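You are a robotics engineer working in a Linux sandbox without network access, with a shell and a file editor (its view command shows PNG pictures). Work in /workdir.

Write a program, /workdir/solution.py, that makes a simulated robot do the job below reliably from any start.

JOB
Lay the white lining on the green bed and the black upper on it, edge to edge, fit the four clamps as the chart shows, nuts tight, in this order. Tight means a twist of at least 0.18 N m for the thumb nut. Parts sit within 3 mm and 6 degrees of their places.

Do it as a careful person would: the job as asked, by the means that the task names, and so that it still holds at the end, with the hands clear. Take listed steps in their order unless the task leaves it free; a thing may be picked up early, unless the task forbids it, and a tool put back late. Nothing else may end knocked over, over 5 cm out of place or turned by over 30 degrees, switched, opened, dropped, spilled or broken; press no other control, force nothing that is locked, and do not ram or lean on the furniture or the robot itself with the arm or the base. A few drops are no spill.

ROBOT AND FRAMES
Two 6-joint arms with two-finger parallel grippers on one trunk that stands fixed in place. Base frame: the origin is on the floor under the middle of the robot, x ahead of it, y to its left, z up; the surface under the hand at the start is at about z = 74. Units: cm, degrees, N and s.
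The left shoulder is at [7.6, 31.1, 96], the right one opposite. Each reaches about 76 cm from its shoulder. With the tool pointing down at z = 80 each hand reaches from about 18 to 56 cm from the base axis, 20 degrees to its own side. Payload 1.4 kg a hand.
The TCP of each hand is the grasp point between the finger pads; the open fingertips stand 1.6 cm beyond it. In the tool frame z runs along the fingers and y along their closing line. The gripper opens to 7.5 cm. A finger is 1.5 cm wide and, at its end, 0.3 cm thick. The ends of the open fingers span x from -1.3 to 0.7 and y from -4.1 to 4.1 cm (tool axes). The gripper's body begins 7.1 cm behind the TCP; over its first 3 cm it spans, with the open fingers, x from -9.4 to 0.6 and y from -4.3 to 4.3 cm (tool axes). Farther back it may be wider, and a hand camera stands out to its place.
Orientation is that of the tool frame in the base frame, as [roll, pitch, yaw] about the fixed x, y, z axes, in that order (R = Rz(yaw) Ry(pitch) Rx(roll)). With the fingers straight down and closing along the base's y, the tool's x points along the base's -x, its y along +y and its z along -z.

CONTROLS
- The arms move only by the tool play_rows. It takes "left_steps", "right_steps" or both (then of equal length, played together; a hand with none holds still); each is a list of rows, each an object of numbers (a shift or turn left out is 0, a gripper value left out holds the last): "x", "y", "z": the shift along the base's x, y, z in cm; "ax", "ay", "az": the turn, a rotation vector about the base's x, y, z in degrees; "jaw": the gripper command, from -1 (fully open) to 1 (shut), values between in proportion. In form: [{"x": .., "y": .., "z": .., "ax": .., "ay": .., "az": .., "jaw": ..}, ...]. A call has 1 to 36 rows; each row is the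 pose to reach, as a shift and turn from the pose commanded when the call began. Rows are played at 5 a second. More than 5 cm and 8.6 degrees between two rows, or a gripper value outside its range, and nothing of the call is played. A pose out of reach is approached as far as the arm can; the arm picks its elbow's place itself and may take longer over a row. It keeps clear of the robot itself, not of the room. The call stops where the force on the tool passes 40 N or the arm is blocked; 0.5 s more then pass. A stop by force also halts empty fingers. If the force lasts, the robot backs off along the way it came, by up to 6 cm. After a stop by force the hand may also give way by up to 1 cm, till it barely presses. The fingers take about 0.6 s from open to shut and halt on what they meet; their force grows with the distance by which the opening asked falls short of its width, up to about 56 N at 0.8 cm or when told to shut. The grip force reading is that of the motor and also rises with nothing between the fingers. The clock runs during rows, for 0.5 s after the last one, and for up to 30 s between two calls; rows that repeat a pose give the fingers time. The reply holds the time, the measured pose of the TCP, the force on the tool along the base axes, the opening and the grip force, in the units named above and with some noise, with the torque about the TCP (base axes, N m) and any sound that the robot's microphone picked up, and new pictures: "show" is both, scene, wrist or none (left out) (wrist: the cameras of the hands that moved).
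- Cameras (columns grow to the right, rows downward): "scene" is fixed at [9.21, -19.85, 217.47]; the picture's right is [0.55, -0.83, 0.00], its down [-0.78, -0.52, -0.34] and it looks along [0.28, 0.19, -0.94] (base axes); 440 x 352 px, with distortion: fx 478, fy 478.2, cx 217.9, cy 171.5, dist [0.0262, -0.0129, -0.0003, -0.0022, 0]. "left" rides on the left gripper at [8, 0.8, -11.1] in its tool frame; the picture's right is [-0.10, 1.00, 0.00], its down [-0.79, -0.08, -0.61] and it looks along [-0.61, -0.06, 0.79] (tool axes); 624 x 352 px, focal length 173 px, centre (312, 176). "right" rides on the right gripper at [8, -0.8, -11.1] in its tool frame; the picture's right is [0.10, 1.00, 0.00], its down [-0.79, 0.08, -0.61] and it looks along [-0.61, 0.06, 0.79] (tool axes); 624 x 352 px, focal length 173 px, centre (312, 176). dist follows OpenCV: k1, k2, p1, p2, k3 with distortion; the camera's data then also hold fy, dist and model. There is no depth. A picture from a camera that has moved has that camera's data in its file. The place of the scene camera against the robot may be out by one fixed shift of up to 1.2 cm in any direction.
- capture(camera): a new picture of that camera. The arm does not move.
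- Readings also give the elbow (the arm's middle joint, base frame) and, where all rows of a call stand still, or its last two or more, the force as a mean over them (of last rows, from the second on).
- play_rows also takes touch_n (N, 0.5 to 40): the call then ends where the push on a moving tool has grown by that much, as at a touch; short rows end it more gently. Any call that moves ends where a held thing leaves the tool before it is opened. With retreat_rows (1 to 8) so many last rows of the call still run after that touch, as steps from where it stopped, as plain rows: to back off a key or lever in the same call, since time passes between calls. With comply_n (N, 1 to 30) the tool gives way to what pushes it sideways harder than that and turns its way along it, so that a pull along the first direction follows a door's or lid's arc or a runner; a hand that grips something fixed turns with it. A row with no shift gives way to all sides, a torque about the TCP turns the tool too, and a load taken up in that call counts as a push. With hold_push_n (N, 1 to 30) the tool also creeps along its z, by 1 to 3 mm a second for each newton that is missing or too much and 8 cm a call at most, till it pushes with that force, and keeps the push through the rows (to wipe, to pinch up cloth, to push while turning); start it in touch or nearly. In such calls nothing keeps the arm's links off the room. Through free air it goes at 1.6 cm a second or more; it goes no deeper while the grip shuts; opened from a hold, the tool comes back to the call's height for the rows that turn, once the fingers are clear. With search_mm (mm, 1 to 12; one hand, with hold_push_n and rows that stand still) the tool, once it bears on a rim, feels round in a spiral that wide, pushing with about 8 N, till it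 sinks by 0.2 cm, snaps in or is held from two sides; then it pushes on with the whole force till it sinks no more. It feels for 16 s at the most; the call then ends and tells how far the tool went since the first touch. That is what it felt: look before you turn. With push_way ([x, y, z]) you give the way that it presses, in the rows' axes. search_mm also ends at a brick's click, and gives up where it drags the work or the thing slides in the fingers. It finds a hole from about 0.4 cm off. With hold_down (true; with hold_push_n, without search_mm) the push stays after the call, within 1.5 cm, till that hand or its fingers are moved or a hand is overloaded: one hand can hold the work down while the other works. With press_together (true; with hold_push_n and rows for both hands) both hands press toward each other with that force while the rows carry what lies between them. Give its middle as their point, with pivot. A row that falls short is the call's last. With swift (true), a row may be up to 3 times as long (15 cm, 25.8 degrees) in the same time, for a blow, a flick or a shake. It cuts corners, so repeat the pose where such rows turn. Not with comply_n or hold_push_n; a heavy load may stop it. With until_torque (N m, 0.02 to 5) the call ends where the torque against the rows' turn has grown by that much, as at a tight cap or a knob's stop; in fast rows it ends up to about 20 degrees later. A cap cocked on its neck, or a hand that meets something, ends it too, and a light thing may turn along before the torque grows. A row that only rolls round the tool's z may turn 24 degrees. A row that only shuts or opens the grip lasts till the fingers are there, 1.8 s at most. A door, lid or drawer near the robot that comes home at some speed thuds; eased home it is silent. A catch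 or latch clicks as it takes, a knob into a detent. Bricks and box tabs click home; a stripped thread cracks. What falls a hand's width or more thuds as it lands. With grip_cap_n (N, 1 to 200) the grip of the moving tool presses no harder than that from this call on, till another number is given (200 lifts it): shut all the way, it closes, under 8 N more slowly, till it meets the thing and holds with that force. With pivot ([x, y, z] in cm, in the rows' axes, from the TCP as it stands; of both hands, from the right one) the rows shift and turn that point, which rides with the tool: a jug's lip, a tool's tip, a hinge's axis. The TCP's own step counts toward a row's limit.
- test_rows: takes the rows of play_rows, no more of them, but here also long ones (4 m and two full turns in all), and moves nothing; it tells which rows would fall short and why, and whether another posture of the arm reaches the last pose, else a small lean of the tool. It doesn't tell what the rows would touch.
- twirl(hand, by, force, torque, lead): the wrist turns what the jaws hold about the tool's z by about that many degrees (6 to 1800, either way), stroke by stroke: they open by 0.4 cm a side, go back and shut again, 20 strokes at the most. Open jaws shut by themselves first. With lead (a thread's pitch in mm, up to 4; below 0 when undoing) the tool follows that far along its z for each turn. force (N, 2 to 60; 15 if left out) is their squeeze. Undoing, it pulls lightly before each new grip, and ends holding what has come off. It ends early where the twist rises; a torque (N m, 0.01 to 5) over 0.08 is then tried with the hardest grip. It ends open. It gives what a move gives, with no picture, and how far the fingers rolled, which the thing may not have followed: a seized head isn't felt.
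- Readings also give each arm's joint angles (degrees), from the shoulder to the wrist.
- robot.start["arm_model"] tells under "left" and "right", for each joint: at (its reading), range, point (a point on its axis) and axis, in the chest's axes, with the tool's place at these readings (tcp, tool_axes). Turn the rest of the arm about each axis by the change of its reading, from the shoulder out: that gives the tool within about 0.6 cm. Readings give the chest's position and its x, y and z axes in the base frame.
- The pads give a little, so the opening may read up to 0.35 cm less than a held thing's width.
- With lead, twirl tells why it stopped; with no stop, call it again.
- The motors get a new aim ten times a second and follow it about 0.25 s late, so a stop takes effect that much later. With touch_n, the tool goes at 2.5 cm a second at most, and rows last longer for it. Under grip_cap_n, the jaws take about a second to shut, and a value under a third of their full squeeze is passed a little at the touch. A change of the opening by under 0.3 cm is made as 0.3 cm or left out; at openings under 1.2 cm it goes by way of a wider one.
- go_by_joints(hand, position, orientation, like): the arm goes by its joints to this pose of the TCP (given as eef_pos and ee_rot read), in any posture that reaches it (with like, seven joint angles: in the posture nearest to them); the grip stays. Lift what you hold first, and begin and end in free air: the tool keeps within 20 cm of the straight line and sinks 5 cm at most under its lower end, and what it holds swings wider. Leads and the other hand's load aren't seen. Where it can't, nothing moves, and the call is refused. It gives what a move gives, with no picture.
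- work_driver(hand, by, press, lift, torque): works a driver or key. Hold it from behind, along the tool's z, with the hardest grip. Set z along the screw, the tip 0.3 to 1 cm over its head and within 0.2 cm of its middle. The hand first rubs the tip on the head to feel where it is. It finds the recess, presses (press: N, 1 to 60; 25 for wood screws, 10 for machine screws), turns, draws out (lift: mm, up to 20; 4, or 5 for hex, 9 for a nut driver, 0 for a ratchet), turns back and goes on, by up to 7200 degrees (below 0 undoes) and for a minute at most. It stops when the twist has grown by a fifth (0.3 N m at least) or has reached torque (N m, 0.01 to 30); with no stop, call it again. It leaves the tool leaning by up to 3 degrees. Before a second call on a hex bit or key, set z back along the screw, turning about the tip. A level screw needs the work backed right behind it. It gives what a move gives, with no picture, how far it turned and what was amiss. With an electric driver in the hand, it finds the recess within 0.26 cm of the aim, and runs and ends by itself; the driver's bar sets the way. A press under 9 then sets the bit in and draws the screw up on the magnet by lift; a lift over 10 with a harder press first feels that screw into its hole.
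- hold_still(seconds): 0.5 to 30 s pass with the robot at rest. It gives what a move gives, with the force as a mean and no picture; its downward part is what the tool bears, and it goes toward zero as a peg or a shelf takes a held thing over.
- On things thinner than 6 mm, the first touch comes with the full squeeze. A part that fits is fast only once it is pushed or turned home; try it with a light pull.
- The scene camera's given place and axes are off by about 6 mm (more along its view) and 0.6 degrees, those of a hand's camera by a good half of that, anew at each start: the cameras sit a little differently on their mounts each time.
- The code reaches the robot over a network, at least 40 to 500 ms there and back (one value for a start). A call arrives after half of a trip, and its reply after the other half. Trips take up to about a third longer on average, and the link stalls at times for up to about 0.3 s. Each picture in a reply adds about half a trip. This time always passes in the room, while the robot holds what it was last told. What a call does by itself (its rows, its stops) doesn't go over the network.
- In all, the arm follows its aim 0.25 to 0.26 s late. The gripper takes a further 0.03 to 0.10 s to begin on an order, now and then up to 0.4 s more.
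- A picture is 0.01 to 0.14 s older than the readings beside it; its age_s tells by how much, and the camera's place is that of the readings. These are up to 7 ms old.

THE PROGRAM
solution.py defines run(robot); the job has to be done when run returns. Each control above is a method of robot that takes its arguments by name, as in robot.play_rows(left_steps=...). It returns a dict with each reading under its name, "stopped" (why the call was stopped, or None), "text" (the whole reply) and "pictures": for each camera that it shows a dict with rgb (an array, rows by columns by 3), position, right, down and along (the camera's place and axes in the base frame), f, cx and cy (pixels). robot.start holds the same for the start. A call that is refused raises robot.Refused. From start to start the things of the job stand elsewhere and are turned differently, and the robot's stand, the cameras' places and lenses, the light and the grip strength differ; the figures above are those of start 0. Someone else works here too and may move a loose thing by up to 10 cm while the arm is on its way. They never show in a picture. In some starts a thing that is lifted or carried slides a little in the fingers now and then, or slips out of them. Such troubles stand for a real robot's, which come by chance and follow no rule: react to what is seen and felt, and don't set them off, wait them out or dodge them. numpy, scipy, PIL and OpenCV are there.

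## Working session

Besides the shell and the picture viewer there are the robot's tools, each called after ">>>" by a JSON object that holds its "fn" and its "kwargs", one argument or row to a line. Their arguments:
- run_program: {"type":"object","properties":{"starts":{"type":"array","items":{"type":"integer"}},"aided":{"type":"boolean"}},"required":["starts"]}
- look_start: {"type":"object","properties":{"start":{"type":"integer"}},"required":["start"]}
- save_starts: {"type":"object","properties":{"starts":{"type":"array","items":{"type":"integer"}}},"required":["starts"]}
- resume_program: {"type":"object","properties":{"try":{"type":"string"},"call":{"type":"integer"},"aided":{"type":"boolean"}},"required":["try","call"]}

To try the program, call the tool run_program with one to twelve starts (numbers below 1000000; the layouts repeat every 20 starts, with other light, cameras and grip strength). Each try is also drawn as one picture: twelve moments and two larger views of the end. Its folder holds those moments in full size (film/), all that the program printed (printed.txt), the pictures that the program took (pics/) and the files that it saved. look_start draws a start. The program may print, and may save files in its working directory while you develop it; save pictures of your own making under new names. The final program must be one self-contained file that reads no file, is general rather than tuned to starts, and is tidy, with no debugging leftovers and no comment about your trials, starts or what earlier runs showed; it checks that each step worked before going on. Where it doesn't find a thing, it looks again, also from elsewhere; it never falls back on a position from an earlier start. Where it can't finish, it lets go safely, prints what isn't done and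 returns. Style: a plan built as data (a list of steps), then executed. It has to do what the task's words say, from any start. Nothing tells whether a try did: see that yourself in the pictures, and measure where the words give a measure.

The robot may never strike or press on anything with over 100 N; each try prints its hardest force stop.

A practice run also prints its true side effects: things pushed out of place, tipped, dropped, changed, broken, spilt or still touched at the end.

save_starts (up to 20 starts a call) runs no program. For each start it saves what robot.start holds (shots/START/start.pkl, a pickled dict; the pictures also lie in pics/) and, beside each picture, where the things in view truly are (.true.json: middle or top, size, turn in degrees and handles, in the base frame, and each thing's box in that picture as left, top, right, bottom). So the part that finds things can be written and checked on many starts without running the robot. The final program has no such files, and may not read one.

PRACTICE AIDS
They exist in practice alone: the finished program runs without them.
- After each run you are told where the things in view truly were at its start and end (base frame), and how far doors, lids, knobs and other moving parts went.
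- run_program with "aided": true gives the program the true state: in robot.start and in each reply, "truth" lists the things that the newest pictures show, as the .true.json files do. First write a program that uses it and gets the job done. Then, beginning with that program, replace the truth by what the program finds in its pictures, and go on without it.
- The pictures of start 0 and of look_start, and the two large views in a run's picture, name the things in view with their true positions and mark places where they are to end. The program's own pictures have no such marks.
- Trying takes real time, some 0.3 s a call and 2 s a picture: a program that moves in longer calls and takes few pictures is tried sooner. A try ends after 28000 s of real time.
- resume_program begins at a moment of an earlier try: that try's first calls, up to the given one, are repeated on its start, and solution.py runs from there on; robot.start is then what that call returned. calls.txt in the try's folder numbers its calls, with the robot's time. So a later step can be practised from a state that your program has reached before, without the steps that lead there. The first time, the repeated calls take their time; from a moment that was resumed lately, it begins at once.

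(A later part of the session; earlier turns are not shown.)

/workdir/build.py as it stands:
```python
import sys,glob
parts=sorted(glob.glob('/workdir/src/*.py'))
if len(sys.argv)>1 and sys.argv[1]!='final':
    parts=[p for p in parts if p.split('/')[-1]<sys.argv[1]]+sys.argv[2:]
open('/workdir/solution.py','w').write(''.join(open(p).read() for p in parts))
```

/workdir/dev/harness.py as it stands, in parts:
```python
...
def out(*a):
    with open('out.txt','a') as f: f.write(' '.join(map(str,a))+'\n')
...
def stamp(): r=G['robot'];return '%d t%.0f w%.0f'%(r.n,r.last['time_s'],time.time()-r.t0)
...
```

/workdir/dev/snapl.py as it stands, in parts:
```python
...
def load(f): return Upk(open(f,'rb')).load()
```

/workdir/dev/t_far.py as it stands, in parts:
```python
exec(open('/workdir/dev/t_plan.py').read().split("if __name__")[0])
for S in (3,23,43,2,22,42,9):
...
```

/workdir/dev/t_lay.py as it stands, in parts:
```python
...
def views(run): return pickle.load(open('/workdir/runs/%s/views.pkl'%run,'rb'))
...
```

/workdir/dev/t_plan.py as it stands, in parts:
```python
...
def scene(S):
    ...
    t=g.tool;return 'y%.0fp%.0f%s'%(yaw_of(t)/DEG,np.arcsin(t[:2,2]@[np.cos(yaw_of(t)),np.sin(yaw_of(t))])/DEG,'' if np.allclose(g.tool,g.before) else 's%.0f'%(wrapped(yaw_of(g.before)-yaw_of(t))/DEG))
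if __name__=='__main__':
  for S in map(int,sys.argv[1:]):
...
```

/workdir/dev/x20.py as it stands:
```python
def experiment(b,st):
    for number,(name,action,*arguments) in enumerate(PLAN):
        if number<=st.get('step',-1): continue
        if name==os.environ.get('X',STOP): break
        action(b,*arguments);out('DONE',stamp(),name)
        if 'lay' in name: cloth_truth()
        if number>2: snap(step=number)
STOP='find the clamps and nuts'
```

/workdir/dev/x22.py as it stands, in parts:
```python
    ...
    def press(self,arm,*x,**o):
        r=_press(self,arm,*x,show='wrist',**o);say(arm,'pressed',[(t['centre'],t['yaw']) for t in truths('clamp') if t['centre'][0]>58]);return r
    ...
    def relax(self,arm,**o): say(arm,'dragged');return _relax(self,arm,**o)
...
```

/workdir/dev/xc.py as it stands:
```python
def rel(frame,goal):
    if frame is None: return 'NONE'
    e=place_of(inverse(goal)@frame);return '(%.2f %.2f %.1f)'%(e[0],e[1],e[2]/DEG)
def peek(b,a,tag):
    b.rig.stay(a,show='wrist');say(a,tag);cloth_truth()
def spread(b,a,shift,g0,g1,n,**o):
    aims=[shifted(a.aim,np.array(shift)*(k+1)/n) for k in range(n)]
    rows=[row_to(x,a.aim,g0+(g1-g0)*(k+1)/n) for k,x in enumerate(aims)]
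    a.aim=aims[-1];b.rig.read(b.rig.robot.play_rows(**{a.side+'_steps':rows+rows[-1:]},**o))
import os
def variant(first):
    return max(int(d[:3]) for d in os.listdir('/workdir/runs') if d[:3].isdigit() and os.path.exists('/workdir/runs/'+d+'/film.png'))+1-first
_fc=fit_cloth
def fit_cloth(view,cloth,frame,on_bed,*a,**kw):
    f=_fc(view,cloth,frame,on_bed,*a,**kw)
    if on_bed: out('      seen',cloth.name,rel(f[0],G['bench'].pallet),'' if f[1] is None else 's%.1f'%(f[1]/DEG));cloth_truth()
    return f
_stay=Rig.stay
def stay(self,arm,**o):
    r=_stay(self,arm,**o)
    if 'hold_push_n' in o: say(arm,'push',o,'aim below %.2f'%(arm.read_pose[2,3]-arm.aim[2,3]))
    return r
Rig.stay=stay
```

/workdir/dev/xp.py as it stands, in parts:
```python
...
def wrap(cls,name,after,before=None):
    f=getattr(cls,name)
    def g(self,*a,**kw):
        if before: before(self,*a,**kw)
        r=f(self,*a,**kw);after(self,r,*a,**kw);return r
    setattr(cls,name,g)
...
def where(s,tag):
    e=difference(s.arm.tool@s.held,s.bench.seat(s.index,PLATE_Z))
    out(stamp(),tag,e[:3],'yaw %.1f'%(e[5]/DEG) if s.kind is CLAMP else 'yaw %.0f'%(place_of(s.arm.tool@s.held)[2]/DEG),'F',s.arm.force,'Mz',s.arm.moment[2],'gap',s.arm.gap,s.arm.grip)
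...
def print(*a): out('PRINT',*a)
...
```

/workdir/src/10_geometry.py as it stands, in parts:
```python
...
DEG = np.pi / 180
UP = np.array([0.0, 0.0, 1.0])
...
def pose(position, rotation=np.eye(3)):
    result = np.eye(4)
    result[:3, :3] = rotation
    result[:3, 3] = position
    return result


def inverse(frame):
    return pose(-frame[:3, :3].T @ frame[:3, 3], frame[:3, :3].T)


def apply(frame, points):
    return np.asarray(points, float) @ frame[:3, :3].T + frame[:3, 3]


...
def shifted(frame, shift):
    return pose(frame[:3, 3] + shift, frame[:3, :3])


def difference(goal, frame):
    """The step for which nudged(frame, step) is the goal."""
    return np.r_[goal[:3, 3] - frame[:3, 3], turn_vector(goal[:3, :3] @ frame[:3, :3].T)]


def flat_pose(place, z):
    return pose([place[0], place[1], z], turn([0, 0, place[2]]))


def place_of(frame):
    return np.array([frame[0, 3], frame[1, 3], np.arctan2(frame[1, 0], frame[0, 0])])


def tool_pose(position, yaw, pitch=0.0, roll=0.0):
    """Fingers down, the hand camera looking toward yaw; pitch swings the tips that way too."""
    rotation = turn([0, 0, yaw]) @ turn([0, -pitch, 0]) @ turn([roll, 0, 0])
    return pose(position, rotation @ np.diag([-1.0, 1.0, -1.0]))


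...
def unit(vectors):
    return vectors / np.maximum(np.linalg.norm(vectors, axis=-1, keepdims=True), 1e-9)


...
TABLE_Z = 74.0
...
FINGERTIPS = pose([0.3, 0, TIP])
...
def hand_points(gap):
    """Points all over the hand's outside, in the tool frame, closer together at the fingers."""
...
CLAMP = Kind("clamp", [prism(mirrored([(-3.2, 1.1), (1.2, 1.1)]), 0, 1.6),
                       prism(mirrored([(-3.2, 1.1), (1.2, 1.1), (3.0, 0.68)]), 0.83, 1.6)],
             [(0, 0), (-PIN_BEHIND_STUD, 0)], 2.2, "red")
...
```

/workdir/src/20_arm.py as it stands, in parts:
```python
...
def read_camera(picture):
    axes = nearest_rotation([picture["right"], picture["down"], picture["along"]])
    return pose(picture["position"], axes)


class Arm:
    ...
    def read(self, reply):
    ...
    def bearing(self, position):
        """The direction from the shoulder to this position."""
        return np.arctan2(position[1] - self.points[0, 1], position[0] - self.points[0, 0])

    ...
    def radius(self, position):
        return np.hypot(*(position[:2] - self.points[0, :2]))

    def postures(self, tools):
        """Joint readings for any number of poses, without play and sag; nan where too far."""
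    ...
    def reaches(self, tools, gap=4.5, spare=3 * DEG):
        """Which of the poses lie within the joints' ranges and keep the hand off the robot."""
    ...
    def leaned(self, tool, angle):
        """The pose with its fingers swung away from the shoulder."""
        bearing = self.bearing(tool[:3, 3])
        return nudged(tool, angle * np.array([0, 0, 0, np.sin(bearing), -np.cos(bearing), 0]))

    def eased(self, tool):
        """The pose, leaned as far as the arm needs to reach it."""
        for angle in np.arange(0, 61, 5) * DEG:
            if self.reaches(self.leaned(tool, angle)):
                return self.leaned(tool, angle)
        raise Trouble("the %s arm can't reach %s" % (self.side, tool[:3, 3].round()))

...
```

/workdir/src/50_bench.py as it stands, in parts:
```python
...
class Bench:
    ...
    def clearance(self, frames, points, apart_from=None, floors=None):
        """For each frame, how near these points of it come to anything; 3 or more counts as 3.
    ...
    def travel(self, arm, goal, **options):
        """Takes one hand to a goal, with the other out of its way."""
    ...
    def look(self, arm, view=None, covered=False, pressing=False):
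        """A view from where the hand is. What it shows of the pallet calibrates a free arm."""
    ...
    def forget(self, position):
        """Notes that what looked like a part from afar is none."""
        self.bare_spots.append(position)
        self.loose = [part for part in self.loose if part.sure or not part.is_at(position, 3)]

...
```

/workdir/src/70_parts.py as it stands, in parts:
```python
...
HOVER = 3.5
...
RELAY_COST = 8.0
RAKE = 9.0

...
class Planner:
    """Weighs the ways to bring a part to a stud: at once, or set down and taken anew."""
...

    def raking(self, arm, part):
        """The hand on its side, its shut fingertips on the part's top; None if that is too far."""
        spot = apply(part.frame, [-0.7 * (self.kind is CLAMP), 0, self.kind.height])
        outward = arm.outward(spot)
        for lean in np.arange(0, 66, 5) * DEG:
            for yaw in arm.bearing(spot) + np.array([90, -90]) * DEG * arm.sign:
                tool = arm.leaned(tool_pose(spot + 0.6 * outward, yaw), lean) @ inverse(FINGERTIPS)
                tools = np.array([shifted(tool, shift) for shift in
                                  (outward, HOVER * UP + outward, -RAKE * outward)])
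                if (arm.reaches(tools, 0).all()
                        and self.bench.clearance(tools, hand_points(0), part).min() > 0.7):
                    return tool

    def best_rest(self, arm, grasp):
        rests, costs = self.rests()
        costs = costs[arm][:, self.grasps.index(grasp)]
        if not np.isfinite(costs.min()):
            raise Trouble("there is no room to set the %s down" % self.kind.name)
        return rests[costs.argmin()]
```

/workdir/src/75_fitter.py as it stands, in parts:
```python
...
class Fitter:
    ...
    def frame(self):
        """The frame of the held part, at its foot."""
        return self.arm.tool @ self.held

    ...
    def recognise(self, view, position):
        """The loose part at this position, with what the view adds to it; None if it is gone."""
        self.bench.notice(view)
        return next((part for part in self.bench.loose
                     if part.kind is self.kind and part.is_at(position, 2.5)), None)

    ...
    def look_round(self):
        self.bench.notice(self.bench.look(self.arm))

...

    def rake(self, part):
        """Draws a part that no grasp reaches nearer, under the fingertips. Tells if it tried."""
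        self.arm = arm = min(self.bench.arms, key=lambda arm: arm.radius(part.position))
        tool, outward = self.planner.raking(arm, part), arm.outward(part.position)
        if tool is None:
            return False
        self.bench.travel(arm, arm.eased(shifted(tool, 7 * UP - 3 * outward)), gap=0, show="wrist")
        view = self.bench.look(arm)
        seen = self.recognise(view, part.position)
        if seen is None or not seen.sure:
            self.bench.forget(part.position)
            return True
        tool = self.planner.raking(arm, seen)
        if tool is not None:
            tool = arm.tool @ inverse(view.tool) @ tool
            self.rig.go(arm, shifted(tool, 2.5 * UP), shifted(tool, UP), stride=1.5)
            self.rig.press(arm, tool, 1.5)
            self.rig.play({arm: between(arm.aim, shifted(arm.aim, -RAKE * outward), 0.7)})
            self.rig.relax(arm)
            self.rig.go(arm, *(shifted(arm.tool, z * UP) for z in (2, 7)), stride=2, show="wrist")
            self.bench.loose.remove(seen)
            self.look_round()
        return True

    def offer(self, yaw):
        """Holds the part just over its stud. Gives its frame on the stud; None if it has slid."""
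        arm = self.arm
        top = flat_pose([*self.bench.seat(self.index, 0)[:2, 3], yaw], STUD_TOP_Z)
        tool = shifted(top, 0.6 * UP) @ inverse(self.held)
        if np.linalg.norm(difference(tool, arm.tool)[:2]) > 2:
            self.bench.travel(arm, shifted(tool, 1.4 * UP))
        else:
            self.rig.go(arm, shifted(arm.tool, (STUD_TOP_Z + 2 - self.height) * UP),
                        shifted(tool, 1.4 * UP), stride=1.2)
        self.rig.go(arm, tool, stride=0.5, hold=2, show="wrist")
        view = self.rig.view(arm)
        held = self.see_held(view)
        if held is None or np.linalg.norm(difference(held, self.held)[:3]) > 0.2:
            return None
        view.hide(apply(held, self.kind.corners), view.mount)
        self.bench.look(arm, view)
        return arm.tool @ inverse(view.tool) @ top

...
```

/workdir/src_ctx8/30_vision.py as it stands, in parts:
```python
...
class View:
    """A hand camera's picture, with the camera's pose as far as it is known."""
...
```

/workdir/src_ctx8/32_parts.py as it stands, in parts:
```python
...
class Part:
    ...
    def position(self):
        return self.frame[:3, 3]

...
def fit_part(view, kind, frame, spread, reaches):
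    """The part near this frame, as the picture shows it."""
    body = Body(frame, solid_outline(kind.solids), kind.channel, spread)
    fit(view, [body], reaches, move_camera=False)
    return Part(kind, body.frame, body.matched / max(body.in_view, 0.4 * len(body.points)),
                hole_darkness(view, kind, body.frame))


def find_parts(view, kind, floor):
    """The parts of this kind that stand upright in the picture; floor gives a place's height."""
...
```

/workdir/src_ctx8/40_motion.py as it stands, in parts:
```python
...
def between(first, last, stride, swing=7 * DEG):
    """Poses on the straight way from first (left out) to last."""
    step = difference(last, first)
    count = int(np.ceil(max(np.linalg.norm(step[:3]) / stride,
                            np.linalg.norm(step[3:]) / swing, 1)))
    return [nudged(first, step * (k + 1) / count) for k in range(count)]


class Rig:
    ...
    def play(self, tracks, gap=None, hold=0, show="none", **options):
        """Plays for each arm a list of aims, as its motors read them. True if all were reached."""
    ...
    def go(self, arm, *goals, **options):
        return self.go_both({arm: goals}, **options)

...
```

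View /tmp/m.png

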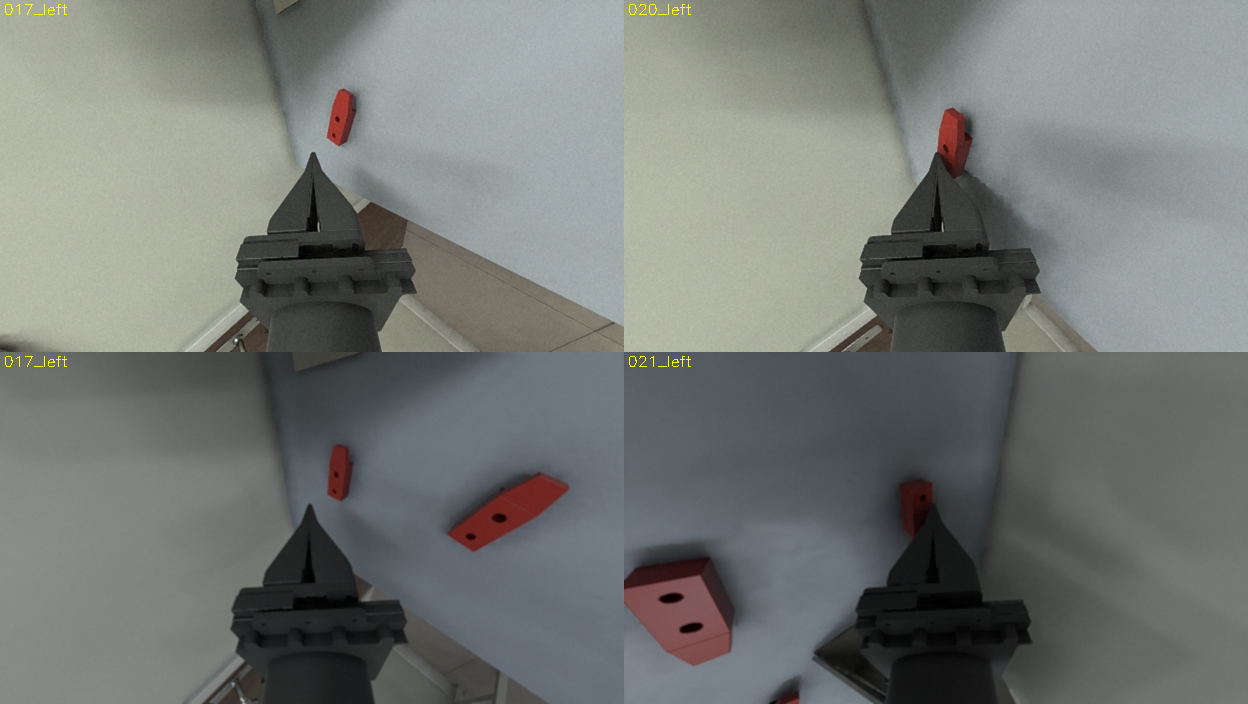

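```bash
cd /workdir; cat > /tmp/t1.py <<'E'
import sys
sys.argv=['x']
exec(open('/workdir/dev/t_plan.py').read().replace("__name__=='__main__'","False"))
b=scene(3);a=b.arms[0]
print(a.points[0],a.limits/DEG)
for r in range(56,76,2):
    line='%d '%r
    spot=a.points[0]*[1,1,0]+[r,0,75.6]
    for yaw in (90,-90,0):
        for lean in np.arange(0,80,2.5)*DEG:
            tool=a.leaned(tool_pose(spot,yaw*DEG),lean)@inverse(FINGERTIPS)
            if a.reaches(tool,0): line+=' | yaw %d lean %.0f %s low %.1f'%(yaw,lean/DEG,(a.postures(tool)/DEG).round()[1:4],apply(tool,hand_points(0))[[*range(0,2),*range(13,28)],2].min()-74);break
        else: line+=' | none'
    print(line)
E
python3 /tmp/t1.py
```

```text
[ 6.   29.99 91.9 ] [[-148.  173.]
 [ -88.  118.]
 [   2.  175.]
 [ -88.   88.]
 [   2.  178.]
 [-118.  118.]]
56  | yaw 90 lean 7 [76. 30. 66.] low 4.3 | yaw -90 lean 7 [76. 30. 66.] low 4.5 | yaw 0 lean 18 [76. 31. 56.] low 4.2
58  | yaw 90 lean 12 [75. 33. 59.] low 4.2 | yaw -90 lean 12 [75. 33. 59.] low 4.5 | yaw 0 lean 22 [74. 34. 49.] low 4.0
60  | yaw 90 lean 18 [75. 36. 52.] low 4.0 | yaw -90 lean 18 [75. 36. 52.] low 4.5 | yaw 0 lean 28 [73. 37. 42.] low 3.9
62  | yaw 90 lean 22 [75. 38. 45.] low 3.9 | yaw -90 lean 22 [75. 38. 45.] low 4.5 | yaw 0 lean 30 [80. 24. 46.] low 3.8
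64  | yaw 90 lean 28 [75. 39. 39.] low 3.7 | yaw -90 lean 28 [75. 39. 39.] low 4.4 | yaw 0 lean 35 [80. 28. 38.] low 3.7
66  | yaw 90 lean 30 [83. 24. 43.] low 3.6 | yaw -90 lean 30 [83. 24. 43.] low 4.4 | yaw 0 lean 40 [80. 29. 31.] low 3.5
68  | yaw 90 lean 38 [79. 37. 27.] low 3.4 | yaw -90 lean 38 [79. 37. 27.] low 4.3 | yaw 0 lean 45 [82. 28. 25.] low 3.3
70  | yaw 90 lean 42 [82. 33. 22.] low 3.2 | yaw -90 lean 42 [82. 33. 22.] low 4.2 | yaw 0 lean 50 [85. 25. 20.] low 2.9
72  | yaw 90 lean 48 [88. 25. 20.] low 2.9 | yaw -90 lean 48 [88. 25. 20.] low 4.0 | yaw 0 lean 58 [84. 32.  6.] low 0.6
74  | yaw 90 lean 58 [89. 32.  2.] low 2.3 | yaw -90 lean 58 [89. 32.  2.] low 3.7 | yaw 0 lean 65 [87. 31. -4.] low -1.6
```

```bash
cd /workdir; cat > /tmp/t2.py <<'E'
import sys
exec(open('/workdir/dev/lib.py').read())
for run,pic,tilt,yaw in (('061_start2','020',(47.43,-4.04),84.6),('061_start19','021',(34.15,2.28),-86.1),('061_start13',None,(29.41,2.71),95.8),('061_start9',None,(14.9,-.17),90.1)):
    V=pickle.load(open(f'runs/{run}/views.pkl','rb'));v=V[-2]
    fs=sorted(glob.glob(f'runs/{run}/pics/*_left.png'));f=fs[-2]
    j=json.load(open(f[:-4]+'.json'));j0=json.load(open(fs[-3][:-4]+'.json'))
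    cam=v['cam']@inverse(read_camera(j0))@read_camera(j)
    view=View(dict(rgb=cv2.imread(f)[...,::-1],f=v['pic']['f'],cx=v['pic']['cx'],cy=v['pic']['cy']),cam,v['cov'],v['mount'],0)
    v0=View(v['pic'],v['cam'],v['cov'],v['mount'],0)
    tips=apply(view.tool,[0.3,0,1.6])
    p0=min(find_parts(v0,CLAMP,lambda p:74),key=lambda p:np.linalg.norm(p.position-tips))
    for tag,vw in (('look',v0),('press',view)):
        best=max((fit_part(vw,CLAMP,shifted(p0.frame,np.array([dx,0,dz])),np.array([2,2,2,.03,.03,.2]),(8,6,4,3,2,2)) for dx in (-1,0,1) for dz in (-.7,0,.7)),key=lambda p:p.match)
        print(run,tag,'flat',p0.position.round(2),'free',best.position.round(2),round(best.match,2),'tips in clamp',apply(inverse(best.frame),tips).round(2),'yaw',(place_of(best.frame)[2]/DEG).round())
E
python3 /tmp/t2.py
```

```text
061_start2 look flat [74.   24.23 74.  ] free [74.32 24.38 73.65] 1.0 tips in clamp [-1.26  1.02  2.34] yaw -110.0
061_start2 press flat [74.   24.23 74.  ] free [74.82 24.41 74.04] 1.0 tips in clamp [-1.04  0.55  1.95] yaw -111.0
061_start19 look flat [68.01 32.36 74.  ] free [68.18 32.5  73.76] 1.0 tips in clamp [-0.38  0.83  2.33] yaw -95.0
061_start19 press flat [68.01 32.36 74.  ] free [67.72 31.72 74.31] 0.97 tips in clamp [-1.17  1.18  1.8 ] yaw -96.0
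061_start13 look flat [69.43 35.48 74.  ] free [69.63 35.61 73.62] 1.0 tips in clamp [-0.14 -0.56  2.22] yaw 59.0
061_start13 press flat [69.43 35.48 74.  ] free [69.69 35.74 73.91] 1.0 tips in clamp [-0.3  -0.52  1.94] yaw 59.0
061_start9 look flat [62.05 31.86 74.  ] free [62.19 32.03 73.59] 1.0 tips in clamp [-1.35  0.29  2.23] yaw 168.0
061_start9 press flat [62.05 31.86 74.  ] free [62.41 31.61 73.98] 1.0 tips in clamp [-1.07 -0.08  1.82] yaw 168.0
```

```bash
cd /workdir; python3 - <<'E'
import re
p='src/70_parts.py';s=open(p).read()
a=s.index('    def raking(');b=s.index('    def best_rest(')
s=s[:a]+'''    def raking(self, arm, part, side):
        """The hand on its side with its shut fingertips behind the part, and where it draws it to.

        Gives None if that can't be done.
        """
        middle = apply(part.frame, [-0.5 * (self.kind is CLAMP), 0, 0.8])
        outward = arm.outward(middle)
        along, across = np.abs(outward @ part.frame[:3, :2])
        edge = 1 / max(along / self.kind.half_length, 2 * across / self.kind.width)
        stroke = np.clip(arm.radius(middle) - RAKED_RADIUS, 5, 12)
        upright = tool_pose(middle + (edge + 1) * outward, arm.bearing(middle) + side * 90 * DEG)
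        for lean in np.arange(0, 61, 2.5) * DEG:
            tool = arm.leaned(upright, lean) @ inverse(FINGERTIPS)
            tools = np.array([shifted(tool, shift) for shift in
                              (0.5 * outward, HOVER * UP, *np.outer([0.5, 1], -stroke * outward))])
            if (arm.reaches(tools, 0).all() and self.bench.clearance(
                    tools, hand_points(0), part, np.full(4, TABLE_Z)).min() > 0.7):
                return tool, tools[-1]

'''+s[b:]
s=s.replace('RAKE = 9.0','RAKED_RADIUS = 51.0')
open(p,'w').write(s)
p='src/75_fitter.py';s=open(p).read()
a=s.index('    def rake(');b=s.index('    def offer(')
s=s[:a]+'''    def rake(self, part):
        """Draws a part that no grasp reaches nearer, with the fingertips. Tells if it tried."""
        self.arm = arm = min(self.bench.arms, key=lambda arm: arm.radius(part.position))
        for side in (arm.sign, -arm.sign):
            raking = self.planner.raking(arm, part, side)
            if raking is not None:
                break
        else:
            return False
        lookout = shifted(raking[0], 7 * UP - 4 * arm.outward(part.position))
        self.bench.travel(arm, arm.eased(lookout), gap=0, show="wrist")
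        view = self.bench.look(arm)
        seen = self.recognise(view, part.position)
        if seen is None or not seen.sure:
            self.bench.forget(part.position)
            return True
        raking = self.planner.raking(arm, seen, side)
        if raking is not None:
            first, last = (arm.tool @ inverse(view.tool) @ tool for tool in raking)
            self.rig.go(arm, shifted(first, HOVER * UP), shifted(first, 2 * UP), stride=1.5)
            self.rig.press(arm, first, 1)
            stroke = difference(last, first)[:3]
            self.rig.play({arm: between(arm.aim, shifted(arm.aim, stroke), 0.7)})
            self.rig.relax(arm)
            self.rig.go(arm, shifted(arm.tool, 2 * UP + 0.7 * unit(-stroke)),
                        shifted(arm.tool, 7 * UP), stride=2, show="wrist")
            self.bench.loose.remove(seen)
            self.look_round()
        return True

'''+s[b:]
open(p,'w').write(s)
E
cat > /tmp/t3.py <<'E'
import sys
sys.argv=['x']
exec(open('/workdir/dev/t_plan.py').read().replace("__name__=='__main__'","False"))
for S,ch in ((2,(75.2,-8.7,-89)),(3,(73.5,6,-85)),(9,(72.9,-4.5,-90)),(13,(71.9,-9.6,-92)),(19,(66,1.7,-85))):
    b=scene(S);a=b.arms[0]
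    b.chart=flat_pose([ch[0],ch[1],(ch[2]+90)*DEG],74)@pose([-9.6,0,0])
    far=max((p for p in b.loose if p.kind is CLAMP),key=lambda p:a.radius(p.position));b.loose=[far]
    pl=Planner(b,CLAMP,1)
    for side in (1,-1):
        r=pl.raking(a,far,side)
        print(S,side,round(a.radius(far.position),1),None if r is None else ((a.postures(r[0])/DEG).round(),round(np.arccos(-r[0][2,2])/DEG),r[0][:3,3].round(1),r[1][:3,3].round(1)))
E
python3 build.py; python3 /tmp/t3.py; head -c 600 dev/lib.py
```

```text
2 1 69.1 (array([ 0., 85., 34., 14., 87., 87.]), 48, array([75.9, 24.2, 75.9]), array([64. , 25.2, 75.9]))
2 -1 69.1 (array([ 10.,  85.,  34.,  14.,  93., -87.]), 48, array([75.9, 23.6, 75.9]), array([63.9, 24.6, 75.9]))
3 1 70.5 None
3 -1 70.5 None
9 1 67.7 (array([-9., 84., 39.,  5., 86., 87.]), 52, array([76.7, 35.5, 75.8]), array([64.8, 34.6, 75.8]))
9 -1 67.7 (array([  0.,  84.,  39.,   5.,  94., -87.]), 52, array([76.8, 34.9, 75.8]), array([64.8, 34. , 75.8]))
13 1 62.6 (array([-10.,  75.,  42.,  33.,  88.,  86.]), 30, array([69.5, 36.3, 76.2]), array([58.3, 35.2, 76.2]))
13 -1 62.6 (array([ -1.,  75.,  42.,  33.,  92., -86.]), 30, array([69.6, 35.7, 76.2]), array([58.3, 34.6, 76.2]))
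19 1 60.9 (array([ -8.,  63.,  91., -31.,  85.,  87.]), 57, array([67.7, 33.2, 75.7]), array([57.7, 32.8, 75.7]))
19 -1 60.9 None
import pickle,numpy as np,glob,json,sys,time
exec(''.join(open(p).read() for p in sorted(glob.glob('/workdir/src/*.py'))))
np.set_printoptions(precision=2,suppress=True,linewidth=200)
def surveys():
    for f in sorted(glob.glob('/workdir/runs/02[78]_*/views.pkl')):
        d=pickle.load(open(f,'rb'))
        if len(d['log'])>5: yield f.split('/')[-2],d
def view_of(e,key='cam'): return View(e['pic'],e[key],e['cov'],e['mount'],e['gap'])
def true_frame(t):
    return flat_pose([*t['centre'][:2],t['yaw']*DEG+np.pi],t['centre'][2]-t['size'][2]/2)@pose([0.1*('clamp' in t['name']),0,0])
def tile(v,c
```

```bash
cd /workdir; python3 - <<'E'
p='src/70_parts.py';s=open(p).read()
a=s.index('    def raking(');b=s.index('    def best_rest(')
s=s[:a]+'''    def raking(self, arm, part, rolls=np.arange(-105, 106, 15) * DEG):
        """The tool with its shut fingertips behind the part, where it draws it to, and its roll.

        Gives None if that can't be done.
        """
        middle = apply(part.frame, [-0.5 * (self.kind is CLAMP), 0, 0.9])
        outward = arm.outward(middle)
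        along, across = np.abs(outward @ part.frame[:3, :2])
        edge = 1 / max(along / self.kind.half_length, 2 * across / self.kind.width)
        stroke = np.clip(arm.radius(middle) - RAKED_RADIUS, 5, 12) * outward
        choices = [(roll, lean) for roll in rolls for lean in np.arange(0, 61, 2.5) * DEG]
        tools = np.array([arm.leaned(tool_pose(middle + (edge + 1) * outward,
                                               arm.bearing(middle) + roll), lean)
                          for roll, lean in choices]) @ inverse(FINGERTIPS)
        ways = [pose(shift) @ tools for shift in (0.5 * outward, HOVER * UP, -stroke / 2, -stroke)]
        room = np.min([np.where(arm.reaches(way, 0), self.bench.clearance(
            way @ pose(-2 * UP), hand_points(0), part), 0) for way in ways], 0)
        best = (np.minimum(room, 2) - 3 * np.array(choices)[:, 1] + 9 * (room > 0.7)).argmax()
        if room[best] > 0.7:
            return tools[best], shifted(tools[best], -stroke), choices[best][0]

'''+s[b:]
open(p,'w').write(s)
E
cat > /tmp/t3.py <<'E'
import sys
sys.argv=['x']
exec(open('/workdir/dev/t_plan.py').read().replace("__name__=='__main__'","False"))
for S,ch in ((2,(75.2,-8.7,-89)),(3,(73.5,6,-85)),(9,(72.9,-4.5,-90)),(13,(71.9,-9.6,-92)),(19,(66,1.7,-85))):
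    b=scene(S);a=b.arms[0]
    b.chart=flat_pose([ch[0],ch[1],(ch[2]+90)*DEG],74)@pose([-9.6,0,0])
    far=max((p for p in b.loose if p.kind is CLAMP),key=lambda p:a.radius(p.position));b.loose=[far]
    pl=Planner(b,CLAMP,1)
    for roll in (None,-105,-90,-60,-45,-30,0,30,45,60,90,105):
        r=pl.raking(a,far) if roll is None else pl.raking(a,far,[roll*DEG])
        if r is not None: print(S,roll,round(a.radius(far.position),1),((a.postures(r[0])/DEG).round(),round(np.arccos(-r[0][2,2])/DEG),round(r[2]/DEG),b.clearance(r[0][None]@pose(-2*UP),hand_points(0),far).round(1)))
E
python3 build.py; python3 /tmp/t3.py
```

```text
2 None 69.1 (array([  1.,  84.,  35.,  16.,  87., 102.]), 45, 105, array([2.]))
2 -105 69.1 (array([  10.,   84.,   35.,   16.,   93., -102.]), 45, -105, array([1.6]))
2 -90 69.1 (array([ 10.,  84.,  34.,  14.,  93., -87.]), 48, -90, array([2.]))
2 -60 69.1 (array([  9.,  84.,  35.,   9.,  93., -58.]), 52, -60, array([1.6]))
2 -45 69.1 (array([  8.,  83.,  38.,   5.,  93., -43.]), 55, -45, array([1.6]))
2 -30 69.1 (array([  7.,  84.,  34.,   8.,  92., -29.]), 55, -30, array([1.6]))
2 0 69.1 (array([ 5., 82., 39.,  2., 90., -0.]), 58, 0, array([1.]))
2 30 69.1 (array([ 3., 84., 34.,  8., 88., 29.]), 55, 30, array([1.6]))
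2 45 69.1 (array([ 2., 83., 38.,  5., 87., 43.]), 55, 45, array([1.6]))
2 60 69.1 (array([ 1., 84., 35.,  9., 87., 58.]), 52, 60, array([1.7]))
2 90 69.1 (array([ 0., 84., 34., 14., 87., 87.]), 48, 90, array([2.]))
2 105 69.1 (array([  1.,  84.,  35.,  16.,  87., 102.]), 45, 105, array([2.]))
9 None 67.7 (array([   0.,   86.,   33.,   14.,   93., -102.]), 48, -105, array([1.9]))
9 -105 67.7 (array([   0.,   86.,   33.,   14.,   93., -102.]), 48, -105, array([1.9]))
9 -90 67.7 (array([  0.,  84.,  39.,   5.,  94., -87.]), 52, -90, array([1.8]))
9 -60 67.7 (array([ -0.,  86.,  33.,   7.,  93., -58.]), 55, -60, array([1.6]))
9 -45 67.7 (array([ -1.,  84.,  36.,   2.,  93., -43.]), 58, -45, array([1.5]))
9 45 67.7 (array([-7., 84., 36.,  2., 87., 43.]), 58, 45, array([1.5]))
9 60 67.7 (array([-8., 86., 33.,  7., 87., 58.]), 55, 60, array([1.6]))
9 90 67.7 (array([-9., 84., 39.,  5., 86., 87.]), 52, 90, array([1.8]))
9 105 67.7 (array([ -9.,  86.,  33.,  14.,  87., 102.]), 48, 105, array([1.9]))
13 None 62.6 (array([  -1.,   79.,   33.,   43.,   92., -101.]), 25, -105, array([2.6]))
13 -105 62.6 (array([  -1.,   79.,   33.,   43.,   92., -101.]), 25, -105, array([2.6]))
13 -90 62.6 (array([ -1.,  75.,  42.,  33.,  92., -86.]), 30, -90, array([2.4]))
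13 -60 62.6 (array([ -1.,  75.,  42.,  28.,  92., -57.]), 35, -60, array([2.2]))
13 -45 62.6 (array([ -2.,  78.,  35.,  33.,  92., -42.]), 35, -45, array([2.2]))
13 -30 62.6 (array([ -3.,  75.,  40.,  28.,  91., -28.]), 38, -30, array([2.1]))
13 0 62.6 (array([-5., 78., 34., 31., 90.,  0.]), 38, 0, array([2.2]))
13 30 62.6 (array([-8., 75., 40., 28., 89., 28.]), 38, 30, array([2.1]))
13 45 62.6 (array([-9., 78., 35., 33., 88., 42.]), 35, 45, array([2.2]))
13 60 62.6 (array([-10.,  75.,  42.,  28.,  88.,  57.]), 35, 60, array([2.2]))
13 90 62.6 (array([-10.,  75.,  42.,  33.,  88.,  86.]), 30, 90, array([2.4]))
13 105 62.6 (array([-10.,  79.,  33.,  43.,  88., 101.]), 25, 105, array([2.6]))
19 None 60.9 (array([-7., 76., 37., 37., 88., 56.]), 30, 60, array([2.]))
19 -30 60.9 (array([ -0.,  70.,  52.,  21.,  91., -28.]), 38, -30, array([1.2]))
19 0 60.9 (array([-3., 75., 39., 31., 90.,  0.]), 35, 0, array([2.3]))
19 30 60.9 (array([-5., 78., 33., 37., 89., 28.]), 32, 30, array([2.3]))
19 45 60.9 (array([-6., 75., 40., 33., 88., 42.]), 32, 45, array([2.3]))
19 60 60.9 (array([-7., 76., 37., 37., 88., 56.]), 30, 60, array([2.]))
19 90 60.9 (array([ -8.,  62.,  82., -11.,  86.,  86.]), 48, 90, array([1.8]))
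19 105 60.9 (array([ -8.,  64.,  69.,  12.,  87., 101.]), 35, 105, array([0.9]))
```

```bash
cd /workdir; python3 - <<'E'
p='src/70_parts.py';s=open(p).read()
a=s.index('    def raking(');b=s.index('    def best_rest(')
s=s[:a]+'''    def raking(self, arm, part, rolls=np.arange(-105, 106, 15) * DEG):
        """The tool with its shut fingertips behind the part, or else on it, to draw it nearer.

        Also gives where it ends, and its roll; gives None if that can't be done.
        """
        middle = apply(part.frame, [-0.5 * (self.kind is CLAMP), 0, 0.9])
        outward, hand = arm.outward(middle), hand_points(0)
        along, across = np.abs(outward @ part.frame[:3, :2])
        edge = 1 / max(along / self.kind.half_length, 2 * across / self.kind.width)
        stroke = np.clip(arm.radius(middle) - RAKED_RADIUS, 5, 12) * outward
        choices = np.array([(roll, lean) for roll in rolls for lean in np.arange(0, 59, 2) * DEG])
        for beyond in (edge + 1, edge + 0.3, 0.4):
            tools = np.array([arm.leaned(tool_pose(middle + beyond * outward,
                                                   arm.bearing(middle) + roll), lean)
                              for roll, lean in choices]) @ inverse(FINGERTIPS)
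            ways = [pose(shift) @ tools
                    for shift in (0.4 * outward, HOVER * UP, -stroke / 2, -stroke)]
            room = np.min([arm.reaches(way, 0) * self.bench.clearance(
                way, hand[hand[:, 2] < -1.5], part) for way in ways], 0)
            if room.max() > 1:
                best = np.where(room > 1, np.minimum(room, 2) - 3 * choices[:, 1], -9).argmax()
                return tools[best], shifted(tools[best], -stroke), choices[best, 0]

'''+s[b:]
open(p,'w').write(s)
p='src/75_fitter.py';s=open(p).read()
s=s.replace('''        for side in (arm.sign, -arm.sign):
            raking = self.planner.raking(arm, part, side)
            if raking is not None:
                break
        else:
            return False
''','''        raking = self.planner.raking(arm, part)
        if raking is None:
            return False
''').replace('''self.planner.raking(arm, seen, side)''','''self.planner.raking(arm, seen, raking[2:])''').replace('for tool in raking)','for tool in raking[:2])').replace('self.rig.press(arm, first, 1)','self.rig.press(arm, first, 2.5)')
open(p,'w').write(s)
E
sed -i 's/b.clearance(r\[0\]\[None\]@pose(-2\*UP),hand_points(0),far).round(1)/round(a.radius(apply(r[0],[.3,0,1.6]))-a.radius(far.position),1)/; s/for roll in (None.*/for roll in (None,-90,-45,0,45,90):/' /tmp/t3.py; python3 build.py; time python3 /tmp/t3.py
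```

```text
2 None 69.1 (array([  1.,  85.,  32.,  19.,  87., 102.]), 44, 105, np.float64(2.3))
2 -90 69.1 (array([ 10.,  84.,  36.,  13.,  93., -87.]), 48, -90, np.float64(2.3))
2 -45 69.1 (array([  8.,  84.,  34.,   8.,  93., -43.]), 54, -45, np.float64(2.3))
2 0 69.1 (array([ 5., 83., 31., 16., 90., -0.]), 50, 0, np.float64(0.5))
2 45 69.1 (array([ 2., 84., 34.,  8., 87., 43.]), 54, 45, np.float64(2.3))
2 90 69.1 (array([ 0., 84., 36., 13., 87., 87.]), 48, 90, np.float64(2.3))
3 None 70.5 (array([-5., 84., 33.,  9., 88., 29.]), 54, 30, np.float64(0.6))
9 None 67.7 (array([  0.,  86.,  32.,  12.,  94., -87.]), 50, -90, np.float64(4.5))
9 -90 67.7 (array([  0.,  86.,  32.,  12.,  94., -87.]), 50, -90, np.float64(4.5))
9 -45 67.7 (array([ -1.,  84.,  37.,   1.,  93., -43.]), 58, -45, np.float64(4.5))
9 0 67.7 (array([-4., 80., 36., 16., 90.,  0.]), 48, 0, np.float64(0.9))
9 45 67.7 (array([-7., 84., 37.,  1., 87., 43.]), 58, 45, np.float64(4.5))
9 90 67.7 (array([-9., 86., 32., 12., 86., 87.]), 50, 90, np.float64(4.5))
13 None 62.6 (array([  -1.,   77.,   38.,   40.,   92., -101.]), 26, -105, np.float64(2.1))
13 -90 62.6 (array([ -1.,  78.,  34.,  40.,  92., -86.]), 28, -90, np.float64(2.1))
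13 -45 62.6 (array([ -2.,  76.,  39.,  29.,  92., -42.]), 36, -45, np.float64(2.1))
13 0 62.6 (array([-5., 76., 37., 29., 90.,  0.]), 38, 0, np.float64(2.1))
13 45 62.6 (array([-9., 76., 39., 29., 88., 42.]), 36, 45, np.float64(2.1))
13 90 62.6 (array([-10.,  78.,  34.,  40.,  88.,  86.]), 28, 90, np.float64(2.1))
19 None 60.9 (array([-6., 76., 37., 35., 88., 42.]), 32, 45, np.float64(2.2))
19 0 60.9 (array([-3., 77., 35., 35., 90.,  0.]), 34, 0, np.float64(2.2))
19 45 60.9 (array([-6., 76., 37., 35., 88., 42.]), 32, 45, np.float64(2.2))
19 90 60.9 (array([ -8.,  61.,  88., -18.,  86.,  86.]), 50, 90, np.float64(1.5))
real	0m1.192s
user	0m1.338s
sys	0m0.049s
```

```bash
cd /workdir; sed -i "s/^STOP=.*/STOP=''/" dev/x20.py; cat >> dev/xp.py <<'E'
wrap(Planner,'raking',lambda s,r,arm,p,*a:out(stamp(),'raking',None if r is None else ('lean %.0f roll %.0f beyond %.1f'%(np.arccos(-r[0][2,2])/DEG,r[2]/DEG,arm.radius(apply(r[0],[.3,0,1.6]))-arm.radius(p.position)))))
E
python3 build.py 99 dev/harness.py dev/xc.py dev/xp.py dev/x20.py; python3 -c "import solution"; cat dev/pl.sh dev/cs.sh dev/sum.sh
```

```text
#!/bin/bash
# compact parts log
R=${1:-$(ls -d /workdir/runs/*| tail -1)}; echo $R
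grep -v "capture\| look \|TRUE\|SNAP\|  seen \|push [lr]" $R/out.txt | sed 's/  */ /g; s/ w[0-9]* / /; s/ F \[[^]]*\]//; s/\[ 0\. -0\. /[/; s/\[-0\. 0\. /[/; s/known.*//' | cut -c1-${W:-150}
#!/bin/bash
# one line per lay of the upper, and the end state
for d in /workdir/runs/$1_*; do echo "== ${d#*_}: $(dev/cl2.sh $d | awk '/lay the lining/{printf "L@%s ",$2;p=1} /PINCH/{printf "P%s/%s ",$7,$5} p&&/seen upper/{$1=$2=$3="";printf "%s",$0} /SLID/{printf " SLID "} /LET GO/{printf " LETGO "} /lay the upper/{printf " U@%s",$2} /PRINT|Trouble|Error/{printf " %s",$0}' | sed 's/  */ /g')"
grep -A2 "DONE.*lay the upper" $d/out.txt | tail -2 | sed 's/TRUE //; s/\[7[0-9.]* .*top/top/; s/open 1.0 //; s/[][]//g; s/, / /g; s/\b0\././g; s/  */ /g' | tr '\n' '|'; echo; done
#!/bin/bash
for R in /workdir/runs/$1*; do echo "== ${R##*/}"; grep "^DONE\|^END\|PRINT\|Trouble:\|Error" $R/out.txt | grep -v "find the\|calibrate" | cut -c1-120 | sed 's/^DONE //; s/ t[0-9]* w[0-9]* / /; s/fit the //; s/lay the //' | awk '{printf "%s; ", $0}'; echo; done
```

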